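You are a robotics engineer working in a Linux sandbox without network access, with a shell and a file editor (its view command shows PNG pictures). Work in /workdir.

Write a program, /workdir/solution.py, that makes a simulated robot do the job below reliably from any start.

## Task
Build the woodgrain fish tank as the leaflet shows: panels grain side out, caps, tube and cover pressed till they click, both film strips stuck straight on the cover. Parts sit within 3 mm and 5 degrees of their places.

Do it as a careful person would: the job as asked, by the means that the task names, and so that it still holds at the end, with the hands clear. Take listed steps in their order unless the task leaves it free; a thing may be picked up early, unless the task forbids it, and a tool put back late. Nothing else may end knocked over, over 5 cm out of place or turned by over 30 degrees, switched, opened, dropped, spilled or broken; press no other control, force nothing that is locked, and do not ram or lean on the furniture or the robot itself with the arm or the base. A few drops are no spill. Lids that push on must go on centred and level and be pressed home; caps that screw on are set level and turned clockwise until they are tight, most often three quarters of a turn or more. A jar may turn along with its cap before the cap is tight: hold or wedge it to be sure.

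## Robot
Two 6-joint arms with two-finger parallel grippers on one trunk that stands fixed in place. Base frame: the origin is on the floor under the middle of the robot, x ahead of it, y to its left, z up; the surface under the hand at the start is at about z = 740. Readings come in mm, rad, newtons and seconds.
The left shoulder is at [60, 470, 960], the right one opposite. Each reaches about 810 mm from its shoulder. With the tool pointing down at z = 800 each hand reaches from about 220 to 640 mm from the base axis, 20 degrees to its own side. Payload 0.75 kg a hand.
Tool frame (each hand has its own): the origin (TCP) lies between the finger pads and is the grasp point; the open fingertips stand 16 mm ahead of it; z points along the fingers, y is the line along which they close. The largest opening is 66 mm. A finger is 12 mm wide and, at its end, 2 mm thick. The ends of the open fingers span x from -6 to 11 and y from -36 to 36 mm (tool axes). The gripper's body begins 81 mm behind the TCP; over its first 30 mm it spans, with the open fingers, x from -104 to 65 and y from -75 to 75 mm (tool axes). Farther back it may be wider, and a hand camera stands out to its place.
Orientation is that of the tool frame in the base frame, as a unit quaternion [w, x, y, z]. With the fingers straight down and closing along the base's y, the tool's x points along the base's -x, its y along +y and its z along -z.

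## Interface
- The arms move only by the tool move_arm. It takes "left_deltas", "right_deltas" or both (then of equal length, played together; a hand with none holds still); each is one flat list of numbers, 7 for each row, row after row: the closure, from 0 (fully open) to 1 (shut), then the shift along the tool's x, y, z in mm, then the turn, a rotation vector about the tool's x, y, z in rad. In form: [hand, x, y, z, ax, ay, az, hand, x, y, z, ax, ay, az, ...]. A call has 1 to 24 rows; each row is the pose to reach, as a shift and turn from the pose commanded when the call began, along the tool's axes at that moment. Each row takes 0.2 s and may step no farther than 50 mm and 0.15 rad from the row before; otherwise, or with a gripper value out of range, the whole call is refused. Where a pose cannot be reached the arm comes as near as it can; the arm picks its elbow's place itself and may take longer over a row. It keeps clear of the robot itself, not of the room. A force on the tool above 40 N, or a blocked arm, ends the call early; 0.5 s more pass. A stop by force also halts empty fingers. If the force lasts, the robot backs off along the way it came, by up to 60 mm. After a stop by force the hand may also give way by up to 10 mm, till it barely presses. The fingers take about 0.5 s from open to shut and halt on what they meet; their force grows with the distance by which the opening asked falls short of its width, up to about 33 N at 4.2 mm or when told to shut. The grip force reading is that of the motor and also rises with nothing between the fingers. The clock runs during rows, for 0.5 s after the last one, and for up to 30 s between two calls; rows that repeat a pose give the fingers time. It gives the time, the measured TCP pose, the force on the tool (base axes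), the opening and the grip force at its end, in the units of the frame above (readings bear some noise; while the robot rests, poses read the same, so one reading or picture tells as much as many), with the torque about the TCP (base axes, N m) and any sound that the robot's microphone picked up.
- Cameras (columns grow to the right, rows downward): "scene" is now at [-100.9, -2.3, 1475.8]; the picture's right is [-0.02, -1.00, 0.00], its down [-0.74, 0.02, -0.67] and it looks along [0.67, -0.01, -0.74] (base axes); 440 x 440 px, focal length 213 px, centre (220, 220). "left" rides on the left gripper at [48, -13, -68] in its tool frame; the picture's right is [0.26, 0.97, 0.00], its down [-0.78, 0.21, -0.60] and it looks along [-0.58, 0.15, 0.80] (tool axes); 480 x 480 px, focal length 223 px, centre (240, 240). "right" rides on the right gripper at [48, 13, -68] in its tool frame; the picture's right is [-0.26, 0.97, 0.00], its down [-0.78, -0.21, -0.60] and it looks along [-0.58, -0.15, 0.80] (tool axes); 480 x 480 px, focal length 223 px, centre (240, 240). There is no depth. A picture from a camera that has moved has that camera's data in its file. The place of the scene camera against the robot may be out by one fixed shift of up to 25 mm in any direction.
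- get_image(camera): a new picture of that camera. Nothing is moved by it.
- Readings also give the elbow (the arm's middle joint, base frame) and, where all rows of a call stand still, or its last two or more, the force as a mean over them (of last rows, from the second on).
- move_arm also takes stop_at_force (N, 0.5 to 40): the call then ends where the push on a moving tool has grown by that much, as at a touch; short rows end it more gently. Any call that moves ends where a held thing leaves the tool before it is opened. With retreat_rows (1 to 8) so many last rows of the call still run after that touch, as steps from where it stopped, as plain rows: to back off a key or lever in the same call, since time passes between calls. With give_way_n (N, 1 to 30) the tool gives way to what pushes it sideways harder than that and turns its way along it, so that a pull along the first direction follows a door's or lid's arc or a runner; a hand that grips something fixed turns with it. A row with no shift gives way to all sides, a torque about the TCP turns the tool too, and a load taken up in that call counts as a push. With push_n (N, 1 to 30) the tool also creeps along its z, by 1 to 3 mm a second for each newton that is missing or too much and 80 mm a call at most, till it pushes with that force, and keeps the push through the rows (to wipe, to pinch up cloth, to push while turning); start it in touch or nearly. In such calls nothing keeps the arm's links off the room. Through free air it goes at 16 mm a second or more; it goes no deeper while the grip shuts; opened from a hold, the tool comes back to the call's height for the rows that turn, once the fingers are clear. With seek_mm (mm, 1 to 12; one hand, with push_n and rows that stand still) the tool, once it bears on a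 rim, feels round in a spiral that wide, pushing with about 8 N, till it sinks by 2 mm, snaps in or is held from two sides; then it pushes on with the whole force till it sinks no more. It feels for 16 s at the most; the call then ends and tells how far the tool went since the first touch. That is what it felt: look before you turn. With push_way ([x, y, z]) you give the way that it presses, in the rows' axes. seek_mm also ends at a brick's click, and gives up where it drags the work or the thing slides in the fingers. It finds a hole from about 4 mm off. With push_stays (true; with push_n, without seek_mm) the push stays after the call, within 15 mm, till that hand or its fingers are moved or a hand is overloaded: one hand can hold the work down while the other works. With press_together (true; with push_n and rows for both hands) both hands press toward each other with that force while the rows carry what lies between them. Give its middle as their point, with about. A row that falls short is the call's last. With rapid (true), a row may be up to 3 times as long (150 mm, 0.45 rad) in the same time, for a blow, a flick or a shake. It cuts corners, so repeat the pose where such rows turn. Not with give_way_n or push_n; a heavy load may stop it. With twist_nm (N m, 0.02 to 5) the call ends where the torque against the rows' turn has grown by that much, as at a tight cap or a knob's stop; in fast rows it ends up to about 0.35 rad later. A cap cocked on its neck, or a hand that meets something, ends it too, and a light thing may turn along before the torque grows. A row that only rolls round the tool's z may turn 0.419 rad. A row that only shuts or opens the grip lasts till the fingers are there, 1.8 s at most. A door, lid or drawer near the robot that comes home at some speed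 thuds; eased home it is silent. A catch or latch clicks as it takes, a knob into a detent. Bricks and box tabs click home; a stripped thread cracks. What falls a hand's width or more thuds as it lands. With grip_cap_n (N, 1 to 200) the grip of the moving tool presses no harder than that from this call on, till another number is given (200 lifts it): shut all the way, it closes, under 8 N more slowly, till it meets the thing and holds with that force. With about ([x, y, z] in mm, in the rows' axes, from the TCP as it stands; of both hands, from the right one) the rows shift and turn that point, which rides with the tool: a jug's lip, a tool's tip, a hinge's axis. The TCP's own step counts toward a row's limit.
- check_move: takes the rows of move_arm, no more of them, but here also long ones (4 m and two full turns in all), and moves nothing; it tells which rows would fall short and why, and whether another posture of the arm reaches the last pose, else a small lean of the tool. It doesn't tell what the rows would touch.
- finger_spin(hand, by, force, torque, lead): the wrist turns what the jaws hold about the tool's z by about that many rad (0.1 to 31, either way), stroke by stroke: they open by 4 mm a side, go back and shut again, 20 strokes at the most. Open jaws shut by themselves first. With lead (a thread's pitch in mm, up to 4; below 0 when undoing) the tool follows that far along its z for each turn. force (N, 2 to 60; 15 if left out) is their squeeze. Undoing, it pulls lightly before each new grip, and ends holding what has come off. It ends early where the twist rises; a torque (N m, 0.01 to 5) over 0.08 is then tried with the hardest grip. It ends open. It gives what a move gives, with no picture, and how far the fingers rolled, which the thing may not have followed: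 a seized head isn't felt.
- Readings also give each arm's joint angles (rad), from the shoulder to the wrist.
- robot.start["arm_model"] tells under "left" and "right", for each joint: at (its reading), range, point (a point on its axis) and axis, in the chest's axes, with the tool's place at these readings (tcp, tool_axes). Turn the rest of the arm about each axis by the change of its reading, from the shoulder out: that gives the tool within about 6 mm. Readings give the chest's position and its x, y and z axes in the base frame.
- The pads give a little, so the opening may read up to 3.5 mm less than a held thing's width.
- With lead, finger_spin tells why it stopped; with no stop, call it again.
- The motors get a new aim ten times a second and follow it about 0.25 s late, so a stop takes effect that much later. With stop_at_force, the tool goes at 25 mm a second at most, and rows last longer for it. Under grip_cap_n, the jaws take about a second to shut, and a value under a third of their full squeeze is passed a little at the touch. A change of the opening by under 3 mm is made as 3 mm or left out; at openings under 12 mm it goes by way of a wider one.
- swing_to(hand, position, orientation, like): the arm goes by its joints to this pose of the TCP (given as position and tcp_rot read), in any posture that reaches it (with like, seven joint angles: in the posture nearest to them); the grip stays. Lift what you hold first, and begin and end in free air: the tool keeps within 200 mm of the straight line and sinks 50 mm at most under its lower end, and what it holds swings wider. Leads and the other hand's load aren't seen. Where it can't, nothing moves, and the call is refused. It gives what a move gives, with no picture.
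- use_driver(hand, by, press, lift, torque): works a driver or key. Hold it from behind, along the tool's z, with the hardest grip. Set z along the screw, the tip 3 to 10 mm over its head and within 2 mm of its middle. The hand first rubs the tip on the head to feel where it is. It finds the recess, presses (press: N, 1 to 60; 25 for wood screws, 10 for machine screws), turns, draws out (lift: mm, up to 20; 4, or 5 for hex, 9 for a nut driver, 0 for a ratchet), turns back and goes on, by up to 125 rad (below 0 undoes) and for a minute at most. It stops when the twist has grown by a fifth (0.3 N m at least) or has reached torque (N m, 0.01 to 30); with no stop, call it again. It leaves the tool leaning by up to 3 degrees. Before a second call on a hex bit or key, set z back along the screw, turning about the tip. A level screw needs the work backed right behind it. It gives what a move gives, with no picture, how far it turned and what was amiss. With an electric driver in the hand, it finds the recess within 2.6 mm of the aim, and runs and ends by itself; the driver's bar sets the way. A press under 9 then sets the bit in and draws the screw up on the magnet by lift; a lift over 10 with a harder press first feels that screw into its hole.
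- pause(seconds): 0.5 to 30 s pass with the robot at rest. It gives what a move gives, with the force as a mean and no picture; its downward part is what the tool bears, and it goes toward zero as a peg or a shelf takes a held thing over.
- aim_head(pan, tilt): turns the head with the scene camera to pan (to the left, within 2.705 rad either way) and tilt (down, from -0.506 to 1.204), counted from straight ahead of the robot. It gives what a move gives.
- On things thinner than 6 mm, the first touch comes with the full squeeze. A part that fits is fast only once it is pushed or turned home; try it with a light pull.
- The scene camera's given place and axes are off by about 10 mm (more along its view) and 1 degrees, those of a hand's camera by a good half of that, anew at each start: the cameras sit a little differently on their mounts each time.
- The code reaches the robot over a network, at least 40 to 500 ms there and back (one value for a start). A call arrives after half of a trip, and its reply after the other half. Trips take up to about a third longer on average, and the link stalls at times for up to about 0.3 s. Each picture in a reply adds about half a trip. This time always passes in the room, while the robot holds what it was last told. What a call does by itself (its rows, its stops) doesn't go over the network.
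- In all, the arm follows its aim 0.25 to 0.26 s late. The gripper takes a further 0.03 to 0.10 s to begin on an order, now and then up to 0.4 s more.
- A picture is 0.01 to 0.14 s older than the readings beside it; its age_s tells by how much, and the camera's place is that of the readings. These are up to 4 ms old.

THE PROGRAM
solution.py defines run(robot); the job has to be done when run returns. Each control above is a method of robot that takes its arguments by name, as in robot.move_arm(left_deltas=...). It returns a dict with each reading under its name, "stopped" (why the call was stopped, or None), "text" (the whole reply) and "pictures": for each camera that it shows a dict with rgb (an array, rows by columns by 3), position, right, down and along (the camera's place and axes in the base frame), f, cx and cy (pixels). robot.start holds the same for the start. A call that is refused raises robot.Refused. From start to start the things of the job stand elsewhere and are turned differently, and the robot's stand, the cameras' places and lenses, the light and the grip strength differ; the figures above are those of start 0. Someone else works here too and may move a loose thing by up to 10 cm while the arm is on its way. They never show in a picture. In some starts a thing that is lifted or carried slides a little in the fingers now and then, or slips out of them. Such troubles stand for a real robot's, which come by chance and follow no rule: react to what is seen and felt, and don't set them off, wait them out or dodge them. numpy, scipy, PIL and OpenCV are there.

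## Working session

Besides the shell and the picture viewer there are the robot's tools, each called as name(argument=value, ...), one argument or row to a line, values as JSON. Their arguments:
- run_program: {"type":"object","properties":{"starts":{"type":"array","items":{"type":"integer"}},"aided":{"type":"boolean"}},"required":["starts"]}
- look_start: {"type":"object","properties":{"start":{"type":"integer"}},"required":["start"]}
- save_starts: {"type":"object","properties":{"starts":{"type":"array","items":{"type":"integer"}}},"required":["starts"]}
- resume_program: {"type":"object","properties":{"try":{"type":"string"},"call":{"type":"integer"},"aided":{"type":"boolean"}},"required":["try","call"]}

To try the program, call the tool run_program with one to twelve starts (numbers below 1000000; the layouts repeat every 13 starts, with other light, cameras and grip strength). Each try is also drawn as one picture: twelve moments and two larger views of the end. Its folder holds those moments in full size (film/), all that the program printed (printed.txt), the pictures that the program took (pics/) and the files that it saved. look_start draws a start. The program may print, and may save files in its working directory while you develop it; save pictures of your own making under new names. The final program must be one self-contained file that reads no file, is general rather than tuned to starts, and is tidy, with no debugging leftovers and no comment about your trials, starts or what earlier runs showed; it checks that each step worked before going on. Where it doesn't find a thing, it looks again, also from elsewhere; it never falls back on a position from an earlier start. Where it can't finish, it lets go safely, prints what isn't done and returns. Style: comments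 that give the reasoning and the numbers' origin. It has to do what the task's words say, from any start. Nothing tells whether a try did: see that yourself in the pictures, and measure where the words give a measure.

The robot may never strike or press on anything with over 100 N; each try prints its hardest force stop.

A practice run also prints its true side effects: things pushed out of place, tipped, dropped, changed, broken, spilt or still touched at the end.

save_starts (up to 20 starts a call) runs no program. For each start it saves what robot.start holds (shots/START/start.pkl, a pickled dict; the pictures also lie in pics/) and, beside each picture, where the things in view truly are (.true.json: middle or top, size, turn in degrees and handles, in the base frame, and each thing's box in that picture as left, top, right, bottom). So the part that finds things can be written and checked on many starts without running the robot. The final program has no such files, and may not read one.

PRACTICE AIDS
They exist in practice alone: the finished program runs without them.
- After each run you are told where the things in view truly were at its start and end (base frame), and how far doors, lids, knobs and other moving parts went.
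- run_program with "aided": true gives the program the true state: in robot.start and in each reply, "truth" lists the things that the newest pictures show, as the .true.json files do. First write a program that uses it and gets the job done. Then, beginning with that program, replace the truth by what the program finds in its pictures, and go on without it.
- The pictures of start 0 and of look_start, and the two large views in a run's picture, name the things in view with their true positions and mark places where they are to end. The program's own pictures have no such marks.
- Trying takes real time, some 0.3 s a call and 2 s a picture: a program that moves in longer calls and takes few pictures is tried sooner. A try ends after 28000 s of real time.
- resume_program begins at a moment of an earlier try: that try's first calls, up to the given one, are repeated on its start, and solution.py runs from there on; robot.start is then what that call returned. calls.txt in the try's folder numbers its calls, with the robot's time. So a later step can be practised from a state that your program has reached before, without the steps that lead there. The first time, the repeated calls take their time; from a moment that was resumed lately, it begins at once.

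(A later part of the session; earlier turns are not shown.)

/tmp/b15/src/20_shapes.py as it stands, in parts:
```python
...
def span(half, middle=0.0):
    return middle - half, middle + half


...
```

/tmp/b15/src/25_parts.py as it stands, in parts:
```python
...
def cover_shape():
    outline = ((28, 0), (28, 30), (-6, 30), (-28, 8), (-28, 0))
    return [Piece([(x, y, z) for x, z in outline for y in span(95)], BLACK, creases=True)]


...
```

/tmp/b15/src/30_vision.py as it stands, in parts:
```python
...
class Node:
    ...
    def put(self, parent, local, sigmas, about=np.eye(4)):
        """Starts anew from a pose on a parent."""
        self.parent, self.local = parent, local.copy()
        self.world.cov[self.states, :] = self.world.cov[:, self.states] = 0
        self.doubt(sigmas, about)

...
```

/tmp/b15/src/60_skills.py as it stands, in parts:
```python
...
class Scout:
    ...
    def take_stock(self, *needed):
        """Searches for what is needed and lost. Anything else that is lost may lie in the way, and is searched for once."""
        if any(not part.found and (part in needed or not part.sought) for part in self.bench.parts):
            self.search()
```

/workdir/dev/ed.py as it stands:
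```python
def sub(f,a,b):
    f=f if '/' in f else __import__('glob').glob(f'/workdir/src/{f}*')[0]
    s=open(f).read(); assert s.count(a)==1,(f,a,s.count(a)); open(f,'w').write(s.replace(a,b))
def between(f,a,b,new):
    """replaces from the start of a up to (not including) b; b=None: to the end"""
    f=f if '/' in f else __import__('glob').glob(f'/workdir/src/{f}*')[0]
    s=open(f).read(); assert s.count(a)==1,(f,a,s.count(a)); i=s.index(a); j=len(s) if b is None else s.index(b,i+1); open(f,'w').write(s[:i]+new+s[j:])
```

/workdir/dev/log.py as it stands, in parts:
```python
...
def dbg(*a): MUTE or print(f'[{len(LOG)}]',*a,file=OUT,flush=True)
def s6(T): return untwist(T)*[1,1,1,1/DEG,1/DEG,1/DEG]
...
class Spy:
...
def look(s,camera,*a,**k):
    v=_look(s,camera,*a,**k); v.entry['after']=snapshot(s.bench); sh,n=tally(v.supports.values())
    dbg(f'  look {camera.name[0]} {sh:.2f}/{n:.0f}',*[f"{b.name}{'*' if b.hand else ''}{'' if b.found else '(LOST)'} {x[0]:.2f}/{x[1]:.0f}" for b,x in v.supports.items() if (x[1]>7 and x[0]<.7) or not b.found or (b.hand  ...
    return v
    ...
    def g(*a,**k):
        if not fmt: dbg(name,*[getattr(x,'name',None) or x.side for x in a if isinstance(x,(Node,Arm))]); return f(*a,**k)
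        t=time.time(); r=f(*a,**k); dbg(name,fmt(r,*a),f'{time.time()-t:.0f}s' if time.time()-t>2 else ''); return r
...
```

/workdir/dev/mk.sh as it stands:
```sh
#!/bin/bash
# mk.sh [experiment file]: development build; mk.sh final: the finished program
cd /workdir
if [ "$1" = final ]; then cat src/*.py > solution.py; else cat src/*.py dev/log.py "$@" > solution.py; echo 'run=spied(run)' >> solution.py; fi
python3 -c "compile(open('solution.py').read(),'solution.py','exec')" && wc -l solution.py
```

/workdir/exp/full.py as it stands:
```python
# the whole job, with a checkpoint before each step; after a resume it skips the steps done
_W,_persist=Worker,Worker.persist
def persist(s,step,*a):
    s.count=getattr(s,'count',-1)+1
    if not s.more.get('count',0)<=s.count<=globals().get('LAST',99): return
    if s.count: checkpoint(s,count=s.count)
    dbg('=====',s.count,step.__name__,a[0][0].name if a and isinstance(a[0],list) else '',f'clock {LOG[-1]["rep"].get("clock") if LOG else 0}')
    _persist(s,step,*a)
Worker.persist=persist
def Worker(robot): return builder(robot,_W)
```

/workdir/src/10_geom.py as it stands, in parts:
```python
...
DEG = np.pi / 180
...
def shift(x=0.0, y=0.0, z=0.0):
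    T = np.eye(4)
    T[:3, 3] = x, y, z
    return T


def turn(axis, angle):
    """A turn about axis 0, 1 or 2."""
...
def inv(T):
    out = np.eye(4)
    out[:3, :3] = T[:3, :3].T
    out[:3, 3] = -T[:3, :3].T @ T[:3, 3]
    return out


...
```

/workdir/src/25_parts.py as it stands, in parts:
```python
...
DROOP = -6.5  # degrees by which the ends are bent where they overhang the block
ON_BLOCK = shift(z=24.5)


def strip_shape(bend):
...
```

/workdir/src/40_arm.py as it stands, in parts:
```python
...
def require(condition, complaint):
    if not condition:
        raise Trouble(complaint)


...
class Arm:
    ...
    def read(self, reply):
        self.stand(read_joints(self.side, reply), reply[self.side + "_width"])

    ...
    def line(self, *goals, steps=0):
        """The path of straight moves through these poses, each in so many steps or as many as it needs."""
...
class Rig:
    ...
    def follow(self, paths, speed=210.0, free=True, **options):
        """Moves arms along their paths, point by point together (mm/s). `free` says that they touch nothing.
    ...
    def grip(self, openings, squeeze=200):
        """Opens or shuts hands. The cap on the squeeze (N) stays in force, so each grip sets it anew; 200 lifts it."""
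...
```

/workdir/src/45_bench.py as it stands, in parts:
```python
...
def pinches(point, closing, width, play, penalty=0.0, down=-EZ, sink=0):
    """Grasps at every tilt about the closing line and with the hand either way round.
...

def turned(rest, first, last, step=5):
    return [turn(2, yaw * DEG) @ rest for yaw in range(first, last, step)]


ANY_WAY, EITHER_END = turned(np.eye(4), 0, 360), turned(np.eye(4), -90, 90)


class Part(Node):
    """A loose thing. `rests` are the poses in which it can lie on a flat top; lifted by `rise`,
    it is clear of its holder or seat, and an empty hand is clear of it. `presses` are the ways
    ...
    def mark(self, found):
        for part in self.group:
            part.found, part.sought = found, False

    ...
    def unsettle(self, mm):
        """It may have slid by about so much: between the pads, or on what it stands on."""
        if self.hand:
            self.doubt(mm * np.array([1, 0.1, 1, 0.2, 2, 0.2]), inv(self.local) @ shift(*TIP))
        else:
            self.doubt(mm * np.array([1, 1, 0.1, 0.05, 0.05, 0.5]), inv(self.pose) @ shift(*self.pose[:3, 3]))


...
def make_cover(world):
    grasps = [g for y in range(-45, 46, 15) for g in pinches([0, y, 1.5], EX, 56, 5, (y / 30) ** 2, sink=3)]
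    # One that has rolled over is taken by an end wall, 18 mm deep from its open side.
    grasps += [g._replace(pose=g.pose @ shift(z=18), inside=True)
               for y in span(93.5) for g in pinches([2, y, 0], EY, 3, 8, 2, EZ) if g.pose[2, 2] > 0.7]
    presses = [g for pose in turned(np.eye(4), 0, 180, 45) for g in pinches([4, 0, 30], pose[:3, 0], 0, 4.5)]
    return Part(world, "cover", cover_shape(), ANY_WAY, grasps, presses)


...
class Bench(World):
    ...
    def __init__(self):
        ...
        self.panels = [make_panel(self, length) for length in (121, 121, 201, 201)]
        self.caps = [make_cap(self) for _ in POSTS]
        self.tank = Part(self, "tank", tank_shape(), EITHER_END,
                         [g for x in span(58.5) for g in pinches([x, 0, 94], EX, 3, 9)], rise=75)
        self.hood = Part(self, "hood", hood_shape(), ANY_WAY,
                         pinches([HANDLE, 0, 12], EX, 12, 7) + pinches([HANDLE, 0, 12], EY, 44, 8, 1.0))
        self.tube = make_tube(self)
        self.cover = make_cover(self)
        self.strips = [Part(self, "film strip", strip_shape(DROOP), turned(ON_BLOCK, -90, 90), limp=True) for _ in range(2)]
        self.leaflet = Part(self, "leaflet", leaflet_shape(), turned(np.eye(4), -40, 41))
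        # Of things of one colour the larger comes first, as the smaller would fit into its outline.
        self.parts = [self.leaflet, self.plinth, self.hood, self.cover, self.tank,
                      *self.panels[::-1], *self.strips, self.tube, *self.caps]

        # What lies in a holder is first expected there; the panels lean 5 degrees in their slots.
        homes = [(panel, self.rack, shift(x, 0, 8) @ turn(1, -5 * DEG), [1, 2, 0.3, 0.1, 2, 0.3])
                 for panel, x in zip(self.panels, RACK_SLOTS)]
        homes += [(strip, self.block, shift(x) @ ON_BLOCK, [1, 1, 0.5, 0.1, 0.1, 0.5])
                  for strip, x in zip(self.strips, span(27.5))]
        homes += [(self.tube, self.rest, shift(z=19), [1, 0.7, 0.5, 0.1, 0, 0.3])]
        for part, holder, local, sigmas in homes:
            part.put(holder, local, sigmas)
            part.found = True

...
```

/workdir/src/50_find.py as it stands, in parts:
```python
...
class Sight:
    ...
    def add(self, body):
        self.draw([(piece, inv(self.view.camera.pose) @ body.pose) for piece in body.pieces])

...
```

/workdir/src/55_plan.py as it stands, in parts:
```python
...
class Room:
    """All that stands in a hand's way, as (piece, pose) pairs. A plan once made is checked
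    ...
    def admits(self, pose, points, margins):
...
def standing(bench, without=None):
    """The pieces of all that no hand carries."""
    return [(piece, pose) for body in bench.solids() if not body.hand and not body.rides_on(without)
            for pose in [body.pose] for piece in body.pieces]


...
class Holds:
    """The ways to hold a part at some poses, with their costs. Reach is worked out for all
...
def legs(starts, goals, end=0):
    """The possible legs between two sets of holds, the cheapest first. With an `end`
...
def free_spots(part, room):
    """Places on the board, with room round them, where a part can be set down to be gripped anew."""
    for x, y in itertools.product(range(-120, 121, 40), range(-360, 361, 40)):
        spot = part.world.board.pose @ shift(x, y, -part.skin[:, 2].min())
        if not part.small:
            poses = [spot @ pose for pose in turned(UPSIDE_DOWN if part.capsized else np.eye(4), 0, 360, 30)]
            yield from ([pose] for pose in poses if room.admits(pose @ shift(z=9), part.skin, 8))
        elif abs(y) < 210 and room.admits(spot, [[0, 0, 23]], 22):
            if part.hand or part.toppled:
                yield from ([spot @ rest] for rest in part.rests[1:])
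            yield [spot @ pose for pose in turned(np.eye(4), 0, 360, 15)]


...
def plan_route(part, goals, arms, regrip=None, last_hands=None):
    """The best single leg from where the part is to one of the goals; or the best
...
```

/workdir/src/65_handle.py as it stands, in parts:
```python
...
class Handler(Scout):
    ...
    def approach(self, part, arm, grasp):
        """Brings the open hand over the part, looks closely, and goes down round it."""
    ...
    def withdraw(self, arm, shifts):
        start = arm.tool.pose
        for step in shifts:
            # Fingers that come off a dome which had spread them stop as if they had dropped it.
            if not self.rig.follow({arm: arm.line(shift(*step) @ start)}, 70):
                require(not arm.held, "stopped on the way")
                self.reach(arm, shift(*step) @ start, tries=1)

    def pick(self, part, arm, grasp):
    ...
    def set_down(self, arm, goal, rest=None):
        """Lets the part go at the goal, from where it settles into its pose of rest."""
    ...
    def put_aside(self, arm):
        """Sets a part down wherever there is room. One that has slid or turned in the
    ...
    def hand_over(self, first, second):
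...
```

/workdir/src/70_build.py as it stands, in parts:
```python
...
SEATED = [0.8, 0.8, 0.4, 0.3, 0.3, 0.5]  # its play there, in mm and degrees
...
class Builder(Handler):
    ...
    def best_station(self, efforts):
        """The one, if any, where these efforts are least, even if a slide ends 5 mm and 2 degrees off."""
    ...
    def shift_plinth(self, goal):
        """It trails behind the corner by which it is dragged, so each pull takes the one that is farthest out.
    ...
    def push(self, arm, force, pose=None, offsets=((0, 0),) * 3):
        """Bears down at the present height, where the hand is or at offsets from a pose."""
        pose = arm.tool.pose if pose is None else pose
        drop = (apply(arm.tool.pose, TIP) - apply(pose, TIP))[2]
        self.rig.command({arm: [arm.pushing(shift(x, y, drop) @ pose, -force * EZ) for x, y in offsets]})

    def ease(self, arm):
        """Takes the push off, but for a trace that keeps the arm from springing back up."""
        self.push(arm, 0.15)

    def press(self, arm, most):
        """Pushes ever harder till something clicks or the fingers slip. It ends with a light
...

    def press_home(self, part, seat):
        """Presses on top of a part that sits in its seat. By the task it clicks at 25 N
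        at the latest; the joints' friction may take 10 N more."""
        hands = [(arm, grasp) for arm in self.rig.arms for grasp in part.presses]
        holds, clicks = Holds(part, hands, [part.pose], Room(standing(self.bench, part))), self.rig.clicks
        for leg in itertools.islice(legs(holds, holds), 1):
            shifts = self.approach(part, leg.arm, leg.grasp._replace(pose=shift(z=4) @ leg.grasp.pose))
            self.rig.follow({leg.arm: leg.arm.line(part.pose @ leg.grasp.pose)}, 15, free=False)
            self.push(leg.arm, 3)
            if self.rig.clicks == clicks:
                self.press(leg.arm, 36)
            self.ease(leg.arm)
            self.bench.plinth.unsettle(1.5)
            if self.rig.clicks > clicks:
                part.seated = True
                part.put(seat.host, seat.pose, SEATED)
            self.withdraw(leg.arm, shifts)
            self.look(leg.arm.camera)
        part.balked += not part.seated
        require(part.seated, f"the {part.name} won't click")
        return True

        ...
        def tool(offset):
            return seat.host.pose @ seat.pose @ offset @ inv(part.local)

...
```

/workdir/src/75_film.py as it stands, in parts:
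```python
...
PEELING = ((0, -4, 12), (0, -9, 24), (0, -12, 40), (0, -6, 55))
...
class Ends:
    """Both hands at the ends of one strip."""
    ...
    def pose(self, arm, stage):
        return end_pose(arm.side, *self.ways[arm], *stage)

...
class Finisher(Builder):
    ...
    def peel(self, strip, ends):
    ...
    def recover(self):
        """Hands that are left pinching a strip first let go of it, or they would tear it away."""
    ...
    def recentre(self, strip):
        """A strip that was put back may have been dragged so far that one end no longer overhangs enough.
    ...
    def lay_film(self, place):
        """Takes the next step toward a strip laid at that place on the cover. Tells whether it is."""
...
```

```bash
cd /workdir; cat > /tmp/e4.py <<'EOF'
exec(open('/workdir/dev/ed.py').read())
sub('55','room.admits(pose @ shift(z=9), part.skin, 8)','room.admits(shift(z=9) @ pose, part.skin, 8)')
sub('45','''def turned(rest, first, last, step=5):
    return [turn(2, yaw * DEG) @ rest for yaw in range(first, last, step)]

''','''def turned(rest, first, last, step=5):
    return [turn(2, yaw * DEG) @ rest for yaw in range(first, last, step)]


def pokes(point, play):
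    """Ways to set the fingertips, twice the play apart, onto a flat top."""
    return [g for pose in turned(np.eye(4), 0, 180, 45) for g in pinches(point, pose[:3, 0], 0, play)]

''')
sub('45','''    presses = [g for pose in turned(np.eye(4), 0, 180, 45) for g in pinches([4, 0, 30], pose[:3, 0], 0, 4.5)]
    return Part(world, "cover", cover_shape(), ANY_WAY, grasps, presses)''','''    return Part(world, "cover", cover_shape(), ANY_WAY, grasps, pokes([4, 0, 30], 4.5))''')
sub('45','''turned(ON_BLOCK, -90, 90), limp=True) for _ in range(2)]''','''turned(ON_BLOCK, -90, 90),
                            presses=pokes([0, 0, 0.5], 0), limp=True) for _ in STRIP_HOMES]''')
sub('45','''        homes += [(strip, self.block, shift(x) @ ON_BLOCK, [1, 1, 0.5, 0.1, 0.1, 0.5])
                  for strip, x in zip(self.strips, span(27.5))]''','''        homes += [(strip, self.block, home, [1, 1, 0.5, 0.1, 0.1, 0.5]) for strip, home in zip(self.strips, STRIP_HOMES)]''')
sub('25','''ON_BLOCK = shift(z=24.5)
''','''ON_BLOCK = shift(z=24.5)
STRIP_HOMES = [shift(x) @ ON_BLOCK for x in span(27.5)]
''')
sub('70','''    def press_home(self, part, seat):''','''    def touch(self, part, goal):
        """Sets the fingertips onto a part's top so that they could take it to the goal. Gives the arm and its way back."""
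        hands, room = [(arm, grasp) for arm in self.rig.arms for grasp in part.presses], Room(standing(self.bench, part))
        leg = next(legs(Holds(part, hands, [part.pose], room), Holds(part, hands, [goal], room)), None)
        require(leg, f"no hand can press on the {part.name}")
        shifts = self.approach(part, leg.arm, leg.grasp._replace(pose=shift(z=4) @ leg.grasp.pose))
        self.rig.follow({leg.arm: leg.arm.line(part.pose @ leg.grasp.pose)}, 15, free=False)
        self.push(leg.arm, 3)
        return leg.arm, shifts

    def press_home(self, part, seat):''')
between('70','        hands = [(arm, grasp) for arm in self.rig.arms for grasp in part.presses]\n        holds, clicks','        require(part.seated, f"the {part.name} won\'t click")',
'''        clicks, part.balked = self.rig.clicks, part.balked + 1  # if it doesn't click, it is gripped and set in anew
        arm, shifts = self.touch(part, part.pose)
        if self.rig.clicks == clicks:
            self.press(arm, 36)
        self.ease(arm)
        self.bench.plinth.unsettle(1.5)
        if self.rig.clicks > clicks:
            part.seated = True
            part.put(seat.host, seat.pose, SEATED)
        self.withdraw(arm, shifts)
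        self.look(arm.camera)
''')
EOF
grep -n "balked" src/*.py
```

```text
src/45_bench.py:54:        self.balked = 0  # how often it wouldn't go home since it was last gripped
src/65_handle.py:22:        arm.held, arm.grasp, part.balked = part, grasp, 0
src/70_build.py:162:        if seat.clicks and distance(loose[0], seat) < 6 and not loose[0].hand and not loose[0].balked:
src/70_build.py:173:            if arm.held and (not route or arm.held.balked > (arm.held in self.bench.panels)):
src/70_build.py:240:        part.balked += not part.seated
src/70_build.py:285:                part.balked += 1
src/70_build.py:304:            part.balked += 1
```

```bash
cd /workdir; python3 - <<'EOF'
s=open('/tmp/e4.py').read()
s=s[:s.index("sub('70','''    def press_home")]
s+='''
sub('55','def plan_pass(panel, arms):',\'\'\'def plan_press(part, goal, arms):
    """The best leg, if any, for fingertips that bear on a part's top while it goes to the goal."""
    hands, room = list(itertools.product(arms, part.presses)), Room(standing(part.world, part))
    return list(itertools.islice(legs(*(Holds(part, hands, [pose], room) for pose in (part.pose, goal))), 1))


def plan_pass(panel, arms):\'\'\')
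sub('70','    def press_home(self, part, seat):',\'\'\'    def touch(self, part, leg):
        """Sets the fingertips onto a part's top with a light push. Gives their way back."""
        shifts = self.approach(part, leg.arm, leg.grasp._replace(pose=shift(z=4) @ leg.grasp.pose))
        self.rig.follow({leg.arm: leg.arm.line(part.pose @ leg.grasp.pose)}, 15, free=False)
        self.push(leg.arm, 3)
        return shifts

    def press_home(self, part, seat):\'\'\')
between('70','        hands = [(arm, grasp) for arm in self.rig.arms for grasp in part.presses]\\n        holds, clicks','            if self.rig.clicks == clicks:',
\'\'\'        clicks = self.rig.clicks
        for leg in plan_press(part, part.pose, self.rig.arms):
            shifts = self.touch(part, leg)
\'\'\')
between('75','    def recentre(self, strip):','    def lay_film(self, place):',\'\'\'    def slide_back(self, strip, home):
        """Slides a strip along the waxed block with the shut fingertips. Whether it has followed, a search has to tell."""
        board, route = self.bench.board, plan_press(strip, home, self.rig.arms)
        require(route, "no room for a hand at the film strip")
        arm, shifts = route[0].arm, self.touch(strip, route[0])
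        self.push(arm, 5, offsets=np.outer(np.clip(np.arange(-2, 13) / 10, 0, 1), (home - strip.pose)[:2, 3]))
        self.ease(arm)
        self.withdraw(arm, shifts)
        strip.put(board, inv(board.pose) @ home, np.zeros(6))
        strip.found = False

\'\'\')
between('75','        if self.recentre(strip):','        self.peel(strip, self.ends)',\'\'\'        # One that was put back may lie askew, or overhang too little at one end for a finger to get under it.
        home = min((bench.block.pose @ home for home in STRIP_HOMES), key=lambda home: np.linalg.norm(home - strip.pose))
        if np.linalg.norm(home[:2, 3] - strip.pose[:2, 3]) > 7:
            return self.slide_back(strip, home)
        try:
            self.ends = Ends(self.rig, strip, place)
        except Trouble:
            station = self.best_station(lambda: [Ends(self.rig, strip, place).effort])
            return self.slide_back(strip, home) if station is None else self.shift_plinth(station)
\'\'\')
'''
open('/tmp/e4.py','w').write(s)
EOF
python3 /tmp/e4.py && sed -n '/def press_home/,/def rub/p' src/70_build.py && sed -n '/def lay_film/,/def press_film/p' src/75_film.py; ls runs/050_start20[4-7]/ck*.pkl | wc -l; grep -E "===== 1[2-6]" runs/050_start20[4-7]/dbg.txt
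```

```text
    def press_home(self, part, seat):
        """Presses on top of a part that sits in its seat. By the task it clicks at 25 N
        at the latest; the joints' friction may take 10 N more."""
        clicks = self.rig.clicks
        for leg in plan_press(part, part.pose, self.rig.arms):
            shifts = self.touch(part, leg)
            if self.rig.clicks == clicks:
                self.press(leg.arm, 36)
            self.ease(leg.arm)
            self.bench.plinth.unsettle(1.5)
            if self.rig.clicks > clicks:
                part.seated = True
                part.put(seat.host, seat.pose, SEATED)
            self.withdraw(leg.arm, shifts)
            self.look(leg.arm.camera)
        part.balked += not part.seated
        require(part.seated, f"the {part.name} won't click")
        return True

    def rub(self, arm, seat, at_least):
    def lay_film(self, place):
        """Takes the next step toward a strip laid at that place on the cover. Tells whether it is."""
        bench = self.bench
        self.take_stock(bench.plinth, *bench.strips)
        for arm in self.rig.arms:
            self.make_way_for(arm)
        strip = next((strip for strip in bench.strips if strip.found and not strip.seated), None)
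        require(strip, "the film strip isn't in sight")
        self.require_hood()
        # One that was put back may lie askew, or overhang too little at one end for a finger to get under it.
        home = min((bench.block.pose @ home for home in STRIP_HOMES), key=lambda home: np.linalg.norm(home - strip.pose))
        if np.linalg.norm(home[:2, 3] - strip.pose[:2, 3]) > 7:
            return self.slide_back(strip, home)
        try:
            self.ends = Ends(self.rig, strip, place)
        except Trouble:
            station = self.best_station(lambda: [Ends(self.rig, strip, place).effort])
            return self.slide_back(strip, home) if station is None else self.shift_plinth(station)
        self.peel(strip, self.ends)
        self.lay(strip, self.ends, place)
        return True

    def press_film(self, place):
73
runs/050_start204/dbg.txt:[330] ===== 12 advance hood clock None
runs/050_start204/dbg.txt:[365] ===== 13 advance tube clock None
runs/050_start204/dbg.txt:[395] ===== 14 advance cover clock None
runs/050_start204/dbg.txt:[431] ===== 15 lay_film  clock None
runs/050_start204/dbg.txt:[471] ===== 16 press_film  clock 1014.5
runs/050_start205/dbg.txt:[349] ===== 12 advance hood clock None
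runs/050_start205/dbg.txt:[385] ===== 13 advance tube clock None
runs/050_start205/dbg.txt:[415] ===== 14 advance cover clock None
runs/050_start205/dbg.txt:[446] ===== 15 lay_film  clock None
runs/050_start205/dbg.txt:[489] ===== 16 press_film  clock 932.2
runs/050_start206/dbg.txt:[352] ===== 12 advance hood clock None
runs/050_start206/dbg.txt:[402] ===== 13 advance tube clock None
runs/050_start206/dbg.txt:[434] ===== 14 advance cover clock None
runs/050_start206/dbg.txt:[471] ===== 15 lay_film  clock None
runs/050_start206/dbg.txt:[512] ===== 16 press_film  clock 1230.5
runs/050_start207/dbg.txt:[316] ===== 12 advance hood clock None
runs/050_start207/dbg.txt:[352] ===== 13 advance tube clock None
runs/050_start207/dbg.txt:[381] ===== 14 advance cover clock None
runs/050_start207/dbg.txt:[418] ===== 15 lay_film  clock None
runs/050_start207/dbg.txt:[458] ===== 16 press_film  clock 945.6
```

```bash
cd /workdir; cat dev/moved.py | head -20; python3 dev/moved.py 2>&1 | tail -12 | cut -c1-200
cat > exp/inject.py <<'EOF'
# lays the cover upside down before its step, and loses one end of each strip at its first peel
import os
START=int(os.getcwd().split('start')[-1].split('_')[0].split('/')[0]); G=np.random.default_rng(START); DONE=set()
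def tru(h,key): return [([round(v) for v in t['centre']],t.get('tilt'),t.get('yaw')) for t in h.rig.robot.truth or [] if key in t['name']]
def spill(h):
    b,c=h.bench,h.bench.cover; arms=h.rig.arms
    h.take_stock(c); require(c.found,'lost')
    if c.capsized:
        if c.hand:
            arm=next(a for a in arms if a.held); spots=[p for s in free_spots(c,Room(standing(b))) for p in s]
            for _ in range(40):
                r=plan_route(c,[spots[i] for i in G.choice(len(spots),3)],[arm])
                if r: break
            h.set_down(arm,r[0].goal) if r else h.put_aside(arm)
            dbg('SPILT',c.centre,tru(h,'cover'))
            c.local=shift(*G.normal(0,20,2),90)@c.local@turn(1,np.pi)@turn(2,G.normal(0,.3)); c.mark(False); h.recover()
        return True
    _ms=meeting_spots; globals()['meeting_spots']=lambda s=0:_ms(True)
    try: route=plan_route(c,sum(_ms(True),[])[::5],arms,'in the air',[(a,g) for a in arms for g in c.grasps if g.inside and g.pose[2,2]>.95])
    finally: globals()['meeting_spots']=_ms
    require(route,'no spill')
    h.hand_over(*route) if c.hand else h.pick(c,route[0].arm,route[0].grasp)
_adv=Builder.advance
def advance(h,parts,seat):
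    c=h.bench.cover
    if parts[0] is c:
        if 'cover' not in DONE:
            if spill(h): DONE.add('cover')
            return False
        dbg('COVER',c.centre,c.pose[:3,2].round(2),tru(h,'cover'))
    return _adv(h,parts,seat)
Builder.advance=advance
_mv=Ends.move
def mv(e,frames,stages,*a,**k):
    _mv(e,frames,stages,*a,**k)
    key=sum(s.seated for s in e.strip.world.strips)
    if key not in DONE and len(stages)==1 and stages[0] is PEELING[int(START%3)]:
        DONE.add(key); arm=e.rig.arms[G.integers(2)]; T=arm.tool.pose
        e.rig.grip({arm:6}); e.rig.follow({arm:arm.line(T@inv(e.pose(arm,(0,0,0)))@e.pose(arm,(0,20,14)))},20,free=False); e.rig.grip({arm:0.0}); dbg('LETGO',arm.side)
Ends.move=mv
_sb=Finisher.slide_back
def sb(h,s,home): dbg('SLIDE',s6(inv(home)@s.pose),tru(h,'strip')); _sb(h,s,home)
Finisher.slide_back=sb
_pl=Finisher.peel
def pl(h,s,e): dbg('PEEL',s6(inv(h.bench.block.pose)@s.pose),tru(h,'strip')); _pl(h,s,e)
Finisher.peel=pl
EOF
dev/mk.sh exp/inject.py exp/full.py; tar czf bak/25.tgz src exp dev/*.py
```

```text
# what got moved: holders' largest displacement per run, and losses
import sys,glob,pickle,numpy as np,os
for f in [f for a in sys.argv[1:] for f in sorted(glob.glob(f'/workdir/runs/{a}*/log.pkl'))]:
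    D=pickle.load(open(f,'rb')); first={}; last={}
    if len(D['log'])<150: continue
    for e in D['log']:
        for t in e['rep'].get('truth') or []:
            first.setdefault(t['name'],t); last[t['name']]=t
    print(f.split('/')[-2],*[f"{n}:{np.subtract(last[n]['centre'],first[n]['centre'])[:2].astype(int)}/{last[n]['yaw']-first[n]['yaw']:.0f}" for n in first if not any(k in n for k in('woodgrain','corner cap','lamp tube','light cover','tank')) and np.abs(np.subtract(last[n]['centre'],first[n]['centre'])).max()>0])
print(list(first))
Traceback (most recent call last):
  File "/workdir/dev/moved.py", line 10, in <module>
    print(list(first))
               ^^^^^
NameError: name 'first' is not defined. Did you mean: 'list'?
2911 solution.py
```

```bash
cd /workdir; python3 dev/moved.py 04 050 2>&1 | grep -E "block" | cut -c1-160 | head; ls runs/04*/log.pkl runs/050*/log.pkl | wc -l; df -h . | tail -1
```

```text
040_start138 waxed film block:[-1  0]/0
040_start139 folded teal t-shirt:[17  5]/-2 wooden panel stand:[1 0]/0 waxed film block:[ 0 -1]/-1
040_start142 wooden tube rest:[1 0]/-1 wooden panel stand:[-2  0]/0 waxed film block:[-1  0]/0 green project board:[-1  0]/0
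042_start150 wooden panel stand:[-2  1]/0 waxed film block:[-1  0]/0 green project board:[ 0 -1]/0
042_start152 wooden tube rest:[1 0]/-1 wooden panel stand:[-2  0]/0 waxed film block:[ 0 -1]/0
042_start153 wooden tube rest:[1 0]/-1 wooden panel stand:[-2  0]/0 waxed film block:[-1  0]/0
68
/dev/vda        252G   26G   56G  32% /
```

run_program(
  starts=[213,214,218,204,207,209],
  aided=true,
)

```text
start 213: the program ran to its end; ended at 1497 s after 590 calls; force stops 0; side effects: none; picture: runs/054_start213/film.png
truly, at the start (base frame, mm): fish tank plinth middle [483.0, 122.0, 777.0], turned -84.0 degrees; long woodgrain panel middle [394.0, 380.0, 777.0], turned -90.0 degrees; long woodgrain panel middle [432.0, 380.0, 777.0], turned -90.0 degrees; short woodgrain panel middle [318.0, 380.0, 777.0], turned -90.0 degrees; short woodgrain panel middle [356.0, 380.0, 777.0], turned -90.0 degrees; small clear tank middle [537.0, 370.0, 809.0], turned -90.0 degrees; small tank hood middle [599.0, -252.0, 764.0], turned 179.0 degrees; small woodgrain film strip middle [310.0, 100.0, 772.0], turned -90.0 degrees; small woodgrain film strip middle [365.0, 100.0, 772.0], turned -90.0 degrees; corner cap middle [323.0, -89.0, 758.0], turned 101.0 degrees; corner cap middle [588.0, -48.0, 758.0], turned 33.0 degrees; corner cap middle [605.0, -101.0, 758.0], turned -17.0 degrees; corner cap middle [633.0, -131.0, 748.0], turned -104.0 degrees; lamp tube middle [335.0, -200.0, 768.0], turned -90.0 degrees; light cover middle [417.0, -200.0, 764.0], turned -90.0 degrees; waxed film block middle [338.0, 100.0, 761.0], turned -90.0 degrees
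truly, at the end (base frame, mm): fish tank plinth middle [478.0, 88.0, 777.0], turned -91.0 degrees; long woodgrain panel middle [411.0, 90.0, 777.0], turned -91.0 degrees; small clear tank middle [478.0, 87.0, 817.0], turned -91.0 degrees; small tank hood middle [479.0, 87.0, 887.0], turned -91.0 degrees; small woodgrain film strip middle [310.0, 100.0, 772.0], turned -90.0 degrees; small woodgrain film strip middle [365.0, 100.0, 772.0], turned -90.0 degrees; corner cap middle [548.0, 195.0, 807.0], turned -154.0 degrees; corner cap middle [409.0, -18.0, 807.0], turned 74.0 degrees; light cover middle [505.0, 88.0, 914.0], turned -74.0 degrees; wooden panel stand middle [373.0, 381.0, 758.0], turned -90.0 degrees; folded teal t-shirt middle [479.0, -669.0, 769.0], turned -89.0 degrees; wooden tube rest middle [334.0, -200.0, 761.0], turned -90.0 degrees; folded teal t-shirt middle [496.0, -664.0, 749.0], turned -91.0 degrees
Gave up: no hand can take it there. Not done: the cover, laying the film strip on the top, pressing the film strip on the top, laying the film strip on the slope, pressing the film strip on the slope.
calls 590 pics 185 real 1573 in calls 1160 MB 549

start 214: the program ran to its end; ended at 1356 s after 529 calls; force stops 0; side effects: none; picture: runs/054_start214/film.png
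truly, at the start (base frame, mm): fish tank plinth middle [545.0, 19.0, 777.0], turned -85.0 degrees; long woodgrain panel middle [444.0, 280.0, 777.0], turned -90.0 degrees; long woodgrain panel middle [482.0, 280.0, 777.0], turned -90.0 degrees; short woodgrain panel middle [368.0, 280.0, 777.0], turned -90.0 degrees; short woodgrain panel middle [406.0, 280.0, 777.0], turned -90.0 degrees; small clear tank middle [587.0, 270.0, 809.0], turned -90.0 degrees; small tank hood middle [627.0, -358.0, 764.0], turned 102.0 degrees; small woodgrain film strip middle [360.0, 0.0, 772.0], turned -90.0 degrees; small woodgrain film strip middle [415.0, 0.0, 772.0], turned -90.0 degrees; corner cap middle [327.0, -169.0, 758.0], turned -146.0 degrees; corner cap middle [559.0, -188.0, 758.0], turned -172.0 degrees; corner cap middle [492.0, -154.0, 758.0], turned 127.0 degrees; corner cap middle [618.0, -175.0, 758.0], turned -91.0 degrees; lamp tube middle [385.0, -300.0, 768.0], turned -90.0 degrees; light cover middle [467.0, -300.0, 764.0], turned -90.0 degrees; wooden tube rest middle [385.0, -300.0, 761.0], turned -90.0 degrees
truly, at the end (base frame, mm): fish tank plinth middle [517.0, -20.0, 777.0], turned -94.0 degrees; long woodgrain panel middle [584.0, -24.0, 777.0], turned 86.0 degrees; long woodgrain panel middle [451.0, -15.0, 777.0], turned -94.0 degrees; short woodgrain panel middle [509.0, -126.0, 777.0], turned -4.0 degrees; short woodgrain panel middle [525.0, 87.0, 777.0], turned 176.0 degrees; small clear tank middle [517.0, -19.0, 817.0], turned -94.0 degrees; small tank hood middle [516.0, -20.0, 887.0], turned -95.0 degrees; small woodgrain film strip middle [360.0, 0.0, 772.0], turned -90.0 degrees; small woodgrain film strip middle [415.0, 0.0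, 772.0], turned -90.0 degrees; corner cap middle [592.0, 82.0, 807.0], turned -70.0 degrees; corner cap middle [458.0, 93.0, 807.0], turned 165.0 degrees; corner cap middle [441.0, -122.0, 807.0], turned -137.0 degrees; lamp tube middle [551.0, -23.0, 892.0], turned -95.0 degrees; light cover middle [527.0, 361.0, 765.0], turned -89.0 degrees; wooden tube rest middle [387.0, -300.0, 761.0], turned -91.0 degrees; wooden panel stand middle [426.0, 280.0, 758.0], turned -90.0 degrees
Gave up: no hand can take it there. Not done: the cover, laying the film strip on the top, pressing the film strip on the top, laying the film strip on the slope, pressing the film strip on the slope.
calls 529 pics 154 real 1574 in calls 1039 MB 507

start 218: the program ran to its end; ended at 1269 s after 493 calls; force stops 0; side effects: aq cover on the floor; picture: runs/054_start218/film.png
truly, at the start (base frame, mm): fish tank plinth middle [500.0, 50.0, 777.0], turned -90.0 degrees; long woodgrain panel middle [394.0, 330.0, 777.0], turned -90.0 degrees; long woodgrain panel middle [432.0, 330.0, 777.0], turned -90.0 degrees; short woodgrain panel middle [318.0, 330.0, 777.0], turned -90.0 degrees; short woodgrain panel middle [356.0, 330.0, 777.0], turned -90.0 degrees; small clear tank middle [537.0, 320.0, 809.0], turned -90.0 degrees; small tank hood middle [590.0, -252.0, 764.0], turned -5.0 degrees; small woodgrain film strip middle [310.0, 50.0, 772.0], turned -90.0 degrees; small woodgrain film strip middle [365.0, 50.0, 772.0], turned -90.0 degrees; corner cap middle [286.0, -157.0, 758.0], turned 114.0 degrees; corner cap middle [426.0, -113.0, 758.0], turned -43.0 degrees; corner cap middle [525.0, -123.0, 758.0], turned 102.0 degrees; corner cap middle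 [471.0, -126.0, 758.0], turned 11.0 degrees; lamp tube middle [335.0, -250.0, 768.0], turned -90.0 degrees; light cover middle [417.0, -250.0, 764.0], turned -90.0 degrees; wooden tube rest middle [335.0, -250.0, 761.0], turned -90.0 degrees
truly, at the end (base frame, mm): fish tank plinth middle [471.0, 38.0, 777.0], turned -90.0 degrees; long woodgrain panel middle [537.0, 38.0, 777.0], turned 90.0 degrees; long woodgrain panel middle [404.0, 38.0, 777.0], turned -90.0 degrees; short woodgrain panel middle [472.0, -68.0, 777.0], turned 0.0 degrees; short woodgrain panel middle [470.0, 145.0, 777.0], turned -180.0 degrees; small clear tank middle [471.0, 38.0, 817.0], turned -90.0 degrees; small tank hood middle [470.0, 39.0, 887.0], turned -90.0 degrees; small woodgrain film strip middle [310.0, 50.0, 772.0], turned -90.0 degrees; small woodgrain film strip middle [365.0, 50.0, 772.0], turned -90.0 degrees; corner cap middle [538.0, 146.0, 807.0], turned -143.0 degrees; corner cap middle [403.0, 145.0, 807.0], turned 149.0 degrees; corner cap middle [404.0, -70.0, 807.0], turned 22.0 degrees; lamp tube middle [505.0, 38.0, 892.0], turned -90.0 degrees; light cover middle [118.0, -532.0, 15.0], turned -156.0 degrees; wooden panel stand middle [375.0, 330.0, 758.0], turned -90.0 degrees; wooden tube rest middle [332.0, -249.0, 761.0], turned -93.0 degrees
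Gave up: no spill. Not done: the cover, laying the film strip on the top, pressing the film strip on the top, laying the film strip on the slope, pressing the film strip on the slope.
calls 493 pics 138 real 1362 in calls 1004 MB 472

start 204: the program ran to its end; ended at 1580 s after 594 calls; force stops 0; side effects: none; picture: runs/054_start204/film.png
truly, at the start (base frame, mm): fish tank plinth middle [483.0, 58.0, 777.0], turned 87.0 degrees; long woodgrain panel middle [395.0, 324.0, 777.0], turned -90.0 degrees; long woodgrain panel middle [433.0, 324.0, 777.0], turned -90.0 degrees; short woodgrain panel middle [319.0, 324.0, 777.0], turned -90.0 degrees; short woodgrain panel middle [357.0, 324.0, 777.0], turned -90.0 degrees; small clear tank middle [538.0, 313.0, 809.0], turned -90.0 degrees; small tank hood middle [538.0, -257.0, 764.0], turned -90.0 degrees; small woodgrain film strip middle [309.0, 44.0, 772.0], turned -90.0 degrees; small woodgrain film strip middle [364.0, 44.0, 772.0], turned -90.0 degrees; corner cap middle [287.0, -153.0, 758.0], turned 79.0 degrees; corner cap middle [385.0, -129.0, 758.0], turned 89.0 degrees; corner cap middle [566.0, -88.0, 758.0], turned 179.0 degrees; corner cap middle [439.0, -131.0, 758.0], turned 167.0 degrees; lamp tube middle [333.0, -256.0, 768.0], turned -90.0 degrees; light cover middle [415.0, -256.0, 764.0], turned -90.0 degrees; wooden tube rest middle [333.0, -256.0, 761.0], turned -90.0 degrees
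truly, at the end (base frame, mm): fish tank plinth middle [468.0, 43.0, 777.0], turned 90.0 degrees; long woodgrain panel middle [401.0, 43.0, 777.0], turned -90.0 degrees; short woodgrain panel middle [468.0, -63.0, 777.0], turned 0.0 degrees; small clear tank middle [468.0, 43.0, 817.0], turned -90.0 degrees; small tank hood middle [468.0, 43.0, 887.0], turned -90.0 degrees; small woodgrain film strip middle [309.0, 44.0, 772.0], turned -90.0 degrees; small woodgrain film strip middle [364.0, 44.0, 772.0], turned -90.0 degrees; lamp tube middle [503.0, 43.0, 892.0], turned -89.0 degrees; light cover middle [636.0, 54.0, 757.0], turned -87.0 degrees; wooden panel stand middle [376.0, 324.0, 758.0], turned -91.0 degrees; wooden tube rest middle [335.0, -255.0, 761.0], turned -92.0 degrees; folded teal t-shirt middle [479.0, -719.0, 769.0], turned -89.0 degrees; folded teal t-shirt middle [496.0, -714.0, 749.0], turned -91.0 degrees
Gave up: no hand can take it there. Not done: the cover, laying the film strip on the top, pressing the film strip on the top, laying the film strip on the slope, pressing the film strip on the slope.
calls 594 pics 188 real 2010 in calls 1135 MB 547

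start 207: the program ran to its end; ended at 1472 s after 611 calls; force stops 0; side effects: none; picture: runs/054_start207/film.png
truly, at the start (base frame, mm): fish tank plinth middle [550.0, 0.0, 777.0], turned -90.0 degrees; long woodgrain panel middle [444.0, 280.0, 777.0], turned -90.0 degrees; long woodgrain panel middle [482.0, 280.0, 777.0], turned -90.0 degrees; short woodgrain panel middle [368.0, 280.0, 777.0], turned -90.0 degrees; short woodgrain panel middle [406.0, 280.0, 777.0], turned -90.0 degrees; small clear tank middle [587.0, 270.0, 809.0], turned -90.0 degrees; small tank hood middle [669.0, -363.0, 764.0], turned -58.0 degrees; small woodgrain film strip middle [360.0, 0.0, 772.0], turned -90.0 degrees; small woodgrain film strip middle [415.0, 0.0, 772.0], turned -90.0 degrees; corner cap middle [329.0, -261.0, 758.0], turned 141.0 degrees; corner cap middle [397.0, -194.0, 758.0], turned -180.0 degrees; corner cap middle [393.0, -143.0, 758.0], turned -158.0 degrees; corner cap middle [631.0, -152.0, 758.0], turned -153.0 degrees; lamp tube middle [385.0, -300.0, 768.0], turned -90.0 degrees; light cover middle [467.0, -300.0, 764.0], turned -90.0 degrees; wooden tube rest middle [385.0, -300.0, 761.0], turned -90.0 degrees
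truly, at the end (base frame, mm): fish tank plinth middle [510.0, -41.0, 777.0], turned -99.0 degrees; long woodgrain panel middle [575.0, -51.0, 777.0], turned 81.0 degrees; long woodgrain panel middle [444.0, -30.0, 777.0], turned -99.0 degrees; short woodgrain panel middle [493.0, -147.0, 777.0], turned -9.0 degrees; short woodgrain panel middle [526.0, 64.0, 777.0], turned 171.0 degrees; small clear tank middle [509.0, -40.0, 817.0], turned -99.0 degrees; small tank hood middle [508.0, -39.0, 887.0], turned -99.0 degrees; small woodgrain film strip middle [360.0, 0.0, 772.0], turned -90.0 degrees; small woodgrain film strip middle [415.0, 0.0, 772.0], turned -90.0 degrees; corner cap middle [460.0, 75.0, 807.0], turned -85.0 degrees; corner cap middle [593.0, 55.0, 807.0], turned -127.0 degrees; corner cap middle [427.0, -137.0, 807.0], turned -139.0 degrees; lamp tube middle [543.0, -44.0, 892.0], turned -99.0 degrees; light cover middle [615.0, -31.0, 839.0], turned -24.0 degrees; wooden tube rest middle [386.0, -300.0, 761.0], turned -90.0 degrees; wooden panel stand middle [424.0, 280.0, 758.0], turned -90.0 degrees
Gave up: missed the cover. Not done: the cover, laying the film strip on the top, pressing the film strip on the top, laying the film strip on the slope, pressing the film strip on the slope.
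calls 611 pics 167 real 1778 in calls 1100 MB 527

start 209: the program ran to its end; ended at 1832 s after 783 calls; force stops 0; side effects: none; picture: runs/054_start209/film.png
truly, at the start (base frame, mm): fish tank plinth middle [548.0, 47.0, 777.0], turned -89.0 degrees; long woodgrain panel middle [440.0, 326.0, 777.0], turned -89.0 degrees; long woodgrain panel middle [478.0, 326.0, 777.0], turned -89.0 degrees; short woodgrain panel middle [364.0, 325.0, 777.0], turned -89.0 degrees; short woodgrain panel middle [402.0, 326.0, 777.0], turned -89.0 degrees; small clear tank middle [582.0, 317.0, 809.0], turned -89.0 degrees; small tank hood middle [630.0, -256.0, 764.0], turned -10.0 degrees; small woodgrain film strip middle [358.0, 45.0, 772.0], turned -89.0 degrees; small woodgrain film strip middle [413.0, 46.0, 772.0], turned -89.0 degrees; corner cap middle [366.0, -59.0, 758.0], turned -95.0 degrees; corner cap middle [419.0, -128.0, 758.0], turned 9.0 degrees; corner cap middle [455.0, -133.0, 758.0], turned -104.0 degrees; corner cap middle [580.0, -110.0, 758.0], turned 71.0 degrees; lamp tube middle [386.0, -255.0, 768.0], turned -89.0 degrees; light cover middle [467.0, -334.0, 764.0], turned -88.0 degrees; wooden tube rest middle [386.0, -255.0, 761.0], turned -89.0 degrees
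truly, at the end (base frame, mm): fish tank plinth middle [521.0, 23.0, 777.0], turned -86.0 degrees; long woodgrain panel middle [454.0, 19.0, 777.0], turned -86.0 degrees; short woodgrain panel middle [528.0, -84.0, 777.0], turned 4.0 degrees; small clear tank middle [522.0, 23.0, 817.0], turned -86.0 degrees; small tank hood middle [521.0, 22.0, 887.0], turned -86.0 degrees; small woodgrain film strip middle [563.0, 25.0, 912.0], turned -86.0 degrees; small woodgrain film strip middle [534.0, 22.0, 901.0], turned -86.0 degrees; corner cap middle [461.0, -89.0, 807.0], turned 110.0 degrees; light cover middle [551.0, 24.0, 896.0], turned -86.0 degrees; wooden panel stand middle [420.0, 326.0, 758.0], turned -89.0 degrees; wooden tube rest middle [386.0, -254.0, 761.0], turned -90.0 degrees; folded teal t-shirt middle [529.0, -719.0, 769.0], turned -89.0 degrees
The fish tank is built.
calls 783 pics 209 real 2238 in calls 1622 MB 551
```

```bash
cd /workdir; for s in 213 214 218; do echo "--- $s"; sed -n '/===== 14/,$p' runs/054_start$s/dbg.txt | grep -E "=====|SPILT|COVER|TROUBLE|plan_route|clasp|hand_over|set_down|find cover|>>|cover\*|inspect|slide" | sed 's/the commanded pose is now the measured one//' | cut -c1-190 | uniq | head -34; done
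```

```text
--- 213
[428] ===== 14 advance cover clock None
[428] plan_route cover right 0.1 at [ 0. -5. 15.] dir [ 0.  0. -1.] to [ 380.   80. 1030.] + left 2.0 at [ -3. -94.   4.] dir [0. 0. 1.] to [ 380.   80. 1030.] 27s
[435] clasp True width 55.1 off [-1.2  0.  -1.2  0.  -0.4  0. ] 
[437]   look r 1.00/352 cover* 1.00/187
[437] plan_route cover right 0.0 at [-0. -3. 14.] dir [ 0.  0. -1.] to [ 380.   80. 1030.] + left 2.0 at [ -3. -94.   4.] dir [0. 0. 1.] to [ 380.   80. 1030.] 5s
[437] hand_over
[442]   look l 0.95/486 cover* 1.00/23
[445] clasp True width 2.0 off [1.1 0.  0.1 0.  0.1 0. ] 
[448] plan_route cover left 1.1 at [ -4. -94.   4.] dir [-0.  0.  1.] to [510. 468. 780.] 
[448] set_down left
[451]   look l 0.97/144 cover* 0.95/74
[458] SPILT [511.3 475.5 764.6] [([525, 461, 764], 180, -30.0)]
[459] COVER [506.3 485.3 884.6] [0. 0. 1.] [([525, 461, 764], 180, -30.0)]
[471] find cover True [ 77. 363.  -0.   0.   2.  60.] 6s
[471] plan_route cover left 0.4 at [ 0. -2. 17.] dir [ 0.  -0.3 -1. ] to [499.  95. 882.] 
[477] clasp True width 53.1 off [-0.5  0.  -1.8  0.   0.   0. ] 
[479]   look l 0.96/218 cover* 1.00/118
[479] COVER [506.5 468.5 809.7] [0. 0. 1.] [([524, 462, 806], 180, -30.0)]
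[479] plan_route cover  
[479] plan_route cover  12s
[479] plan_route cover  
[479] plan_route cover  11s
[479] plan_route cover  12s
[479] plan_route cover  
[479] plan_route cover left 0.1 at [ 2. -2. 13.] dir [ 0.  -0.2 -1. ] to [510. 468. 753.] 
[479] set_down left
[482]   look l 0.89/221 cover* 0.83/93
[487] COVER [510.9 469.2 765.1] [-0.  0.  1.] [([522, 463, 764], 180, 90.0)]
[487] plan_route cover left 0.2 at [ 0.  7. 14.] dir [ 0.  -0.4 -0.9] to [499.  95. 882.] 
[493] clasp True width 53.1 off [ 0.1  0.  -1.   0.   0.1  0. ] 
[495]   look l 0.51/461 cover* 0.11/220
[495] COVER [512.  471.1 808.7] [-0.  0.  1.] [([526, 463, 808], 180, 90.0)]
[495] plan_route cover left 0.1 at [ 0.  7. 13.] dir [ 0.  -0.4 -0.9] to [499.  95. 882.] 
[498]   look l 0.88/468 cover* 0.75/146
--- 214
[429] ===== 14 advance cover clock None
[429] plan_route cover right 0.1 at [ 0. -5. 15.] dir [ 0.  0. -1.] to [ 380.   80. 1030.] + left 2.0 at [ -3. -94.   4.] dir [0. 0. 1.] to [ 380.   80. 1030.] 25s
[438] clasp True width 55.2 off [ 0.6  0.  -1.2  0.  -0.1  0. ] 
[440]   look r 1.00/326 cover* 1.00/168
[440] plan_route cover right 0.0 at [-0. -5. 13.] dir [ 0.  0. -1.] to [ 380.   80. 1030.] + left 2.0 at [ -3. -94.   4.] dir [0. 0. 1.] to [ 380.   80. 1030.] 10s
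[440] hand_over
[444]   look l 0.86/498 cover* 0.95/19 short panel 0.44/90
[448] clasp True width 2.0 off [2.  0.  0.9 0.  0.  0. ] 
[451] plan_route cover left 1.1 at [ -5. -94.   4.] dir [-0.  0.  1.] to [532. 361. 782.] 
[451] set_down left
[454]   look l 0.92/107 cover* 0.87/71
[461] SPILT [522.6 365.8 768.1] [([527, 361, 765], 166, -89.0)]
[462] COVER [543.9 360.5 888.1] [0. 0. 1.] [([527, 361, 765], 166, -89.0)]
[474] find cover True [ 34. 361.  -4.   0.   2.   1.] 
[474] TROUBLE no hand can take it there
[474] COVER [526.1 362.4 762.5] [ 0. -0.  1.] [([527, 361, 765], 166, -89.0)]
[485] find cover True [ 30. 361.   1.   0.   9.   1.] 
[485] TROUBLE no hand can take it there
[485] COVER [524.1 362.5 767.1] [ 0.2 -0.   1. ] [([527, 361, 765], 166, -89.0)]
[496] find cover True [ 30. 361.   1.   0.  12.   1.] 
[496] TROUBLE no hand can take it there
[496] COVER [524.2 362.6 767.4] [0.2 0.  1. ] [([527, 361, 765], 166, -89.0)]
[507] find cover True [ 29. 361.   2.  -1.  13.   0.] 4s
[507] TROUBLE no hand can take it there
[507] COVER [524.  362.3 768.4] [0.2 0.  1. ] [([527, 361, 765], 166, -89.0)]
[518] find cover True [ 30. 361.   2.  -0.   8.   1.] 4s
[518] TROUBLE no hand can take it there
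[518] COVER [523.7 362.6 768. ] [0.1 0.  1. ] [([527, 361, 765], 166, -89.0)]
[529] find cover True [ 30. 361.   2.   0.  12.   1.] 
[529] TROUBLE no hand can take it there
[529] ===== 15 retire  clock 1356.2
[529] ===== 16 retire  clock 1356.2
--- 218
[415] ===== 14 advance cover clock None
[415] plan_route cover right 0.1 at [ 0. -5. 15.] dir [ 0.  0. -1.] to [ 380.   80. 1030.] + left 2.0 at [ -3. -94.   4.] dir [0. 0. 1.] to [ 380.   80. 1030.] 9s
[423] clasp True width 55.1 off [-1.   0.  -1.6  0.  -0.1  0. ] 
[425]   look r 1.00/325 cover* 1.00/170
[425] plan_route cover right 0.0 at [-0. -4. 13.] dir [ 0.  0. -1.] to [ 380.   80. 1030.] + left 2.0 at [ -3. -94.   4.] dir [0. 0. 1.] to [ 380.   80. 1030.] 6s
[425] hand_over
[426]   >> stopped in row 8 (right hand): the held thing left the tool;  | heard: thud
[426] TROUBLE stopped on the way
[440] find cover True [  55. -274.    0.   -0.    0.   13.] 76s
[440] plan_route cover right 0.1 at [ 0.  5. 15.] dir [ 0.  0. -1.] to [ 380.   80. 1030.] + left 2.0 at [ 7. 94.  4.] dir [0. 0. 1.] to [ 380.   80. 1030.] 20s
[446] clasp False width 66.0 off [  53.8 -269.7   15.3  141.1 -111.4   -0.2] 3s
[447] TROUBLE missed the cover
[449] plan_route cover right 0.1 at [ 0. -7. 15.] dir [ 0.   0.3 -1. ] to [ 380.  -80. 1030.] + left 2.0 at [ 7. 94.  4.] dir [0. 0. 1.] to [ 380.   80. 1030.] 18s
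[455] clasp False width 66.0 off [  56.6 -280.6   15.  -103.6 -130.6  -11.6] 4s
[456] TROUBLE missed the cover
[458] plan_route cover right 0.1 at [ 0.  2. 17.] dir [ 0.   0.3 -1. ] to [ 380.  -80. 1030.] + left 2.0 at [ 7. 94.  4.] dir [0. 0. 1.] to [ 380.   80. 1030.] 24s
[463] clasp True width 53.0 off [ 0.2  0.  -1.   0.   0.1  0. ] 
[465]   look r 0.81/396 cover* 0.78/106 long panel 0.36/14 short panel 0.22/9
[465] plan_route cover right 0.1 at [ 2.  2. 14.] dir [ 0.   0.3 -1. ] to [ 380.  -80. 1030.] + left 2.0 at [ 7. 94.  4.] dir [0. 0. 1.] to [ 380.   80. 1030.] 14s
[465] hand_over
[470]   look l 0.00/0 cover* 0.00/0
[476] clasp False width 19.0 off [ -85.6   -4.6   32.8 -119.7 -119.4   16.4] 3s
[477] TROUBLE the other hand missed the cover
[480]   >> None | heard: thud, thud, thud
[493] find cover True [ -10.    3.   -0.    0.    0. -180.] 8s
[493] plan_route cover  3s
[493] TROUBLE no spill
[493] plan_route cover  3s
[493] TROUBLE no spill
[493] plan_route cover  3s
[493] TROUBLE no spill
[493] plan_route cover  3s
[493] TROUBLE no spill
[493] plan_route cover  4s
```

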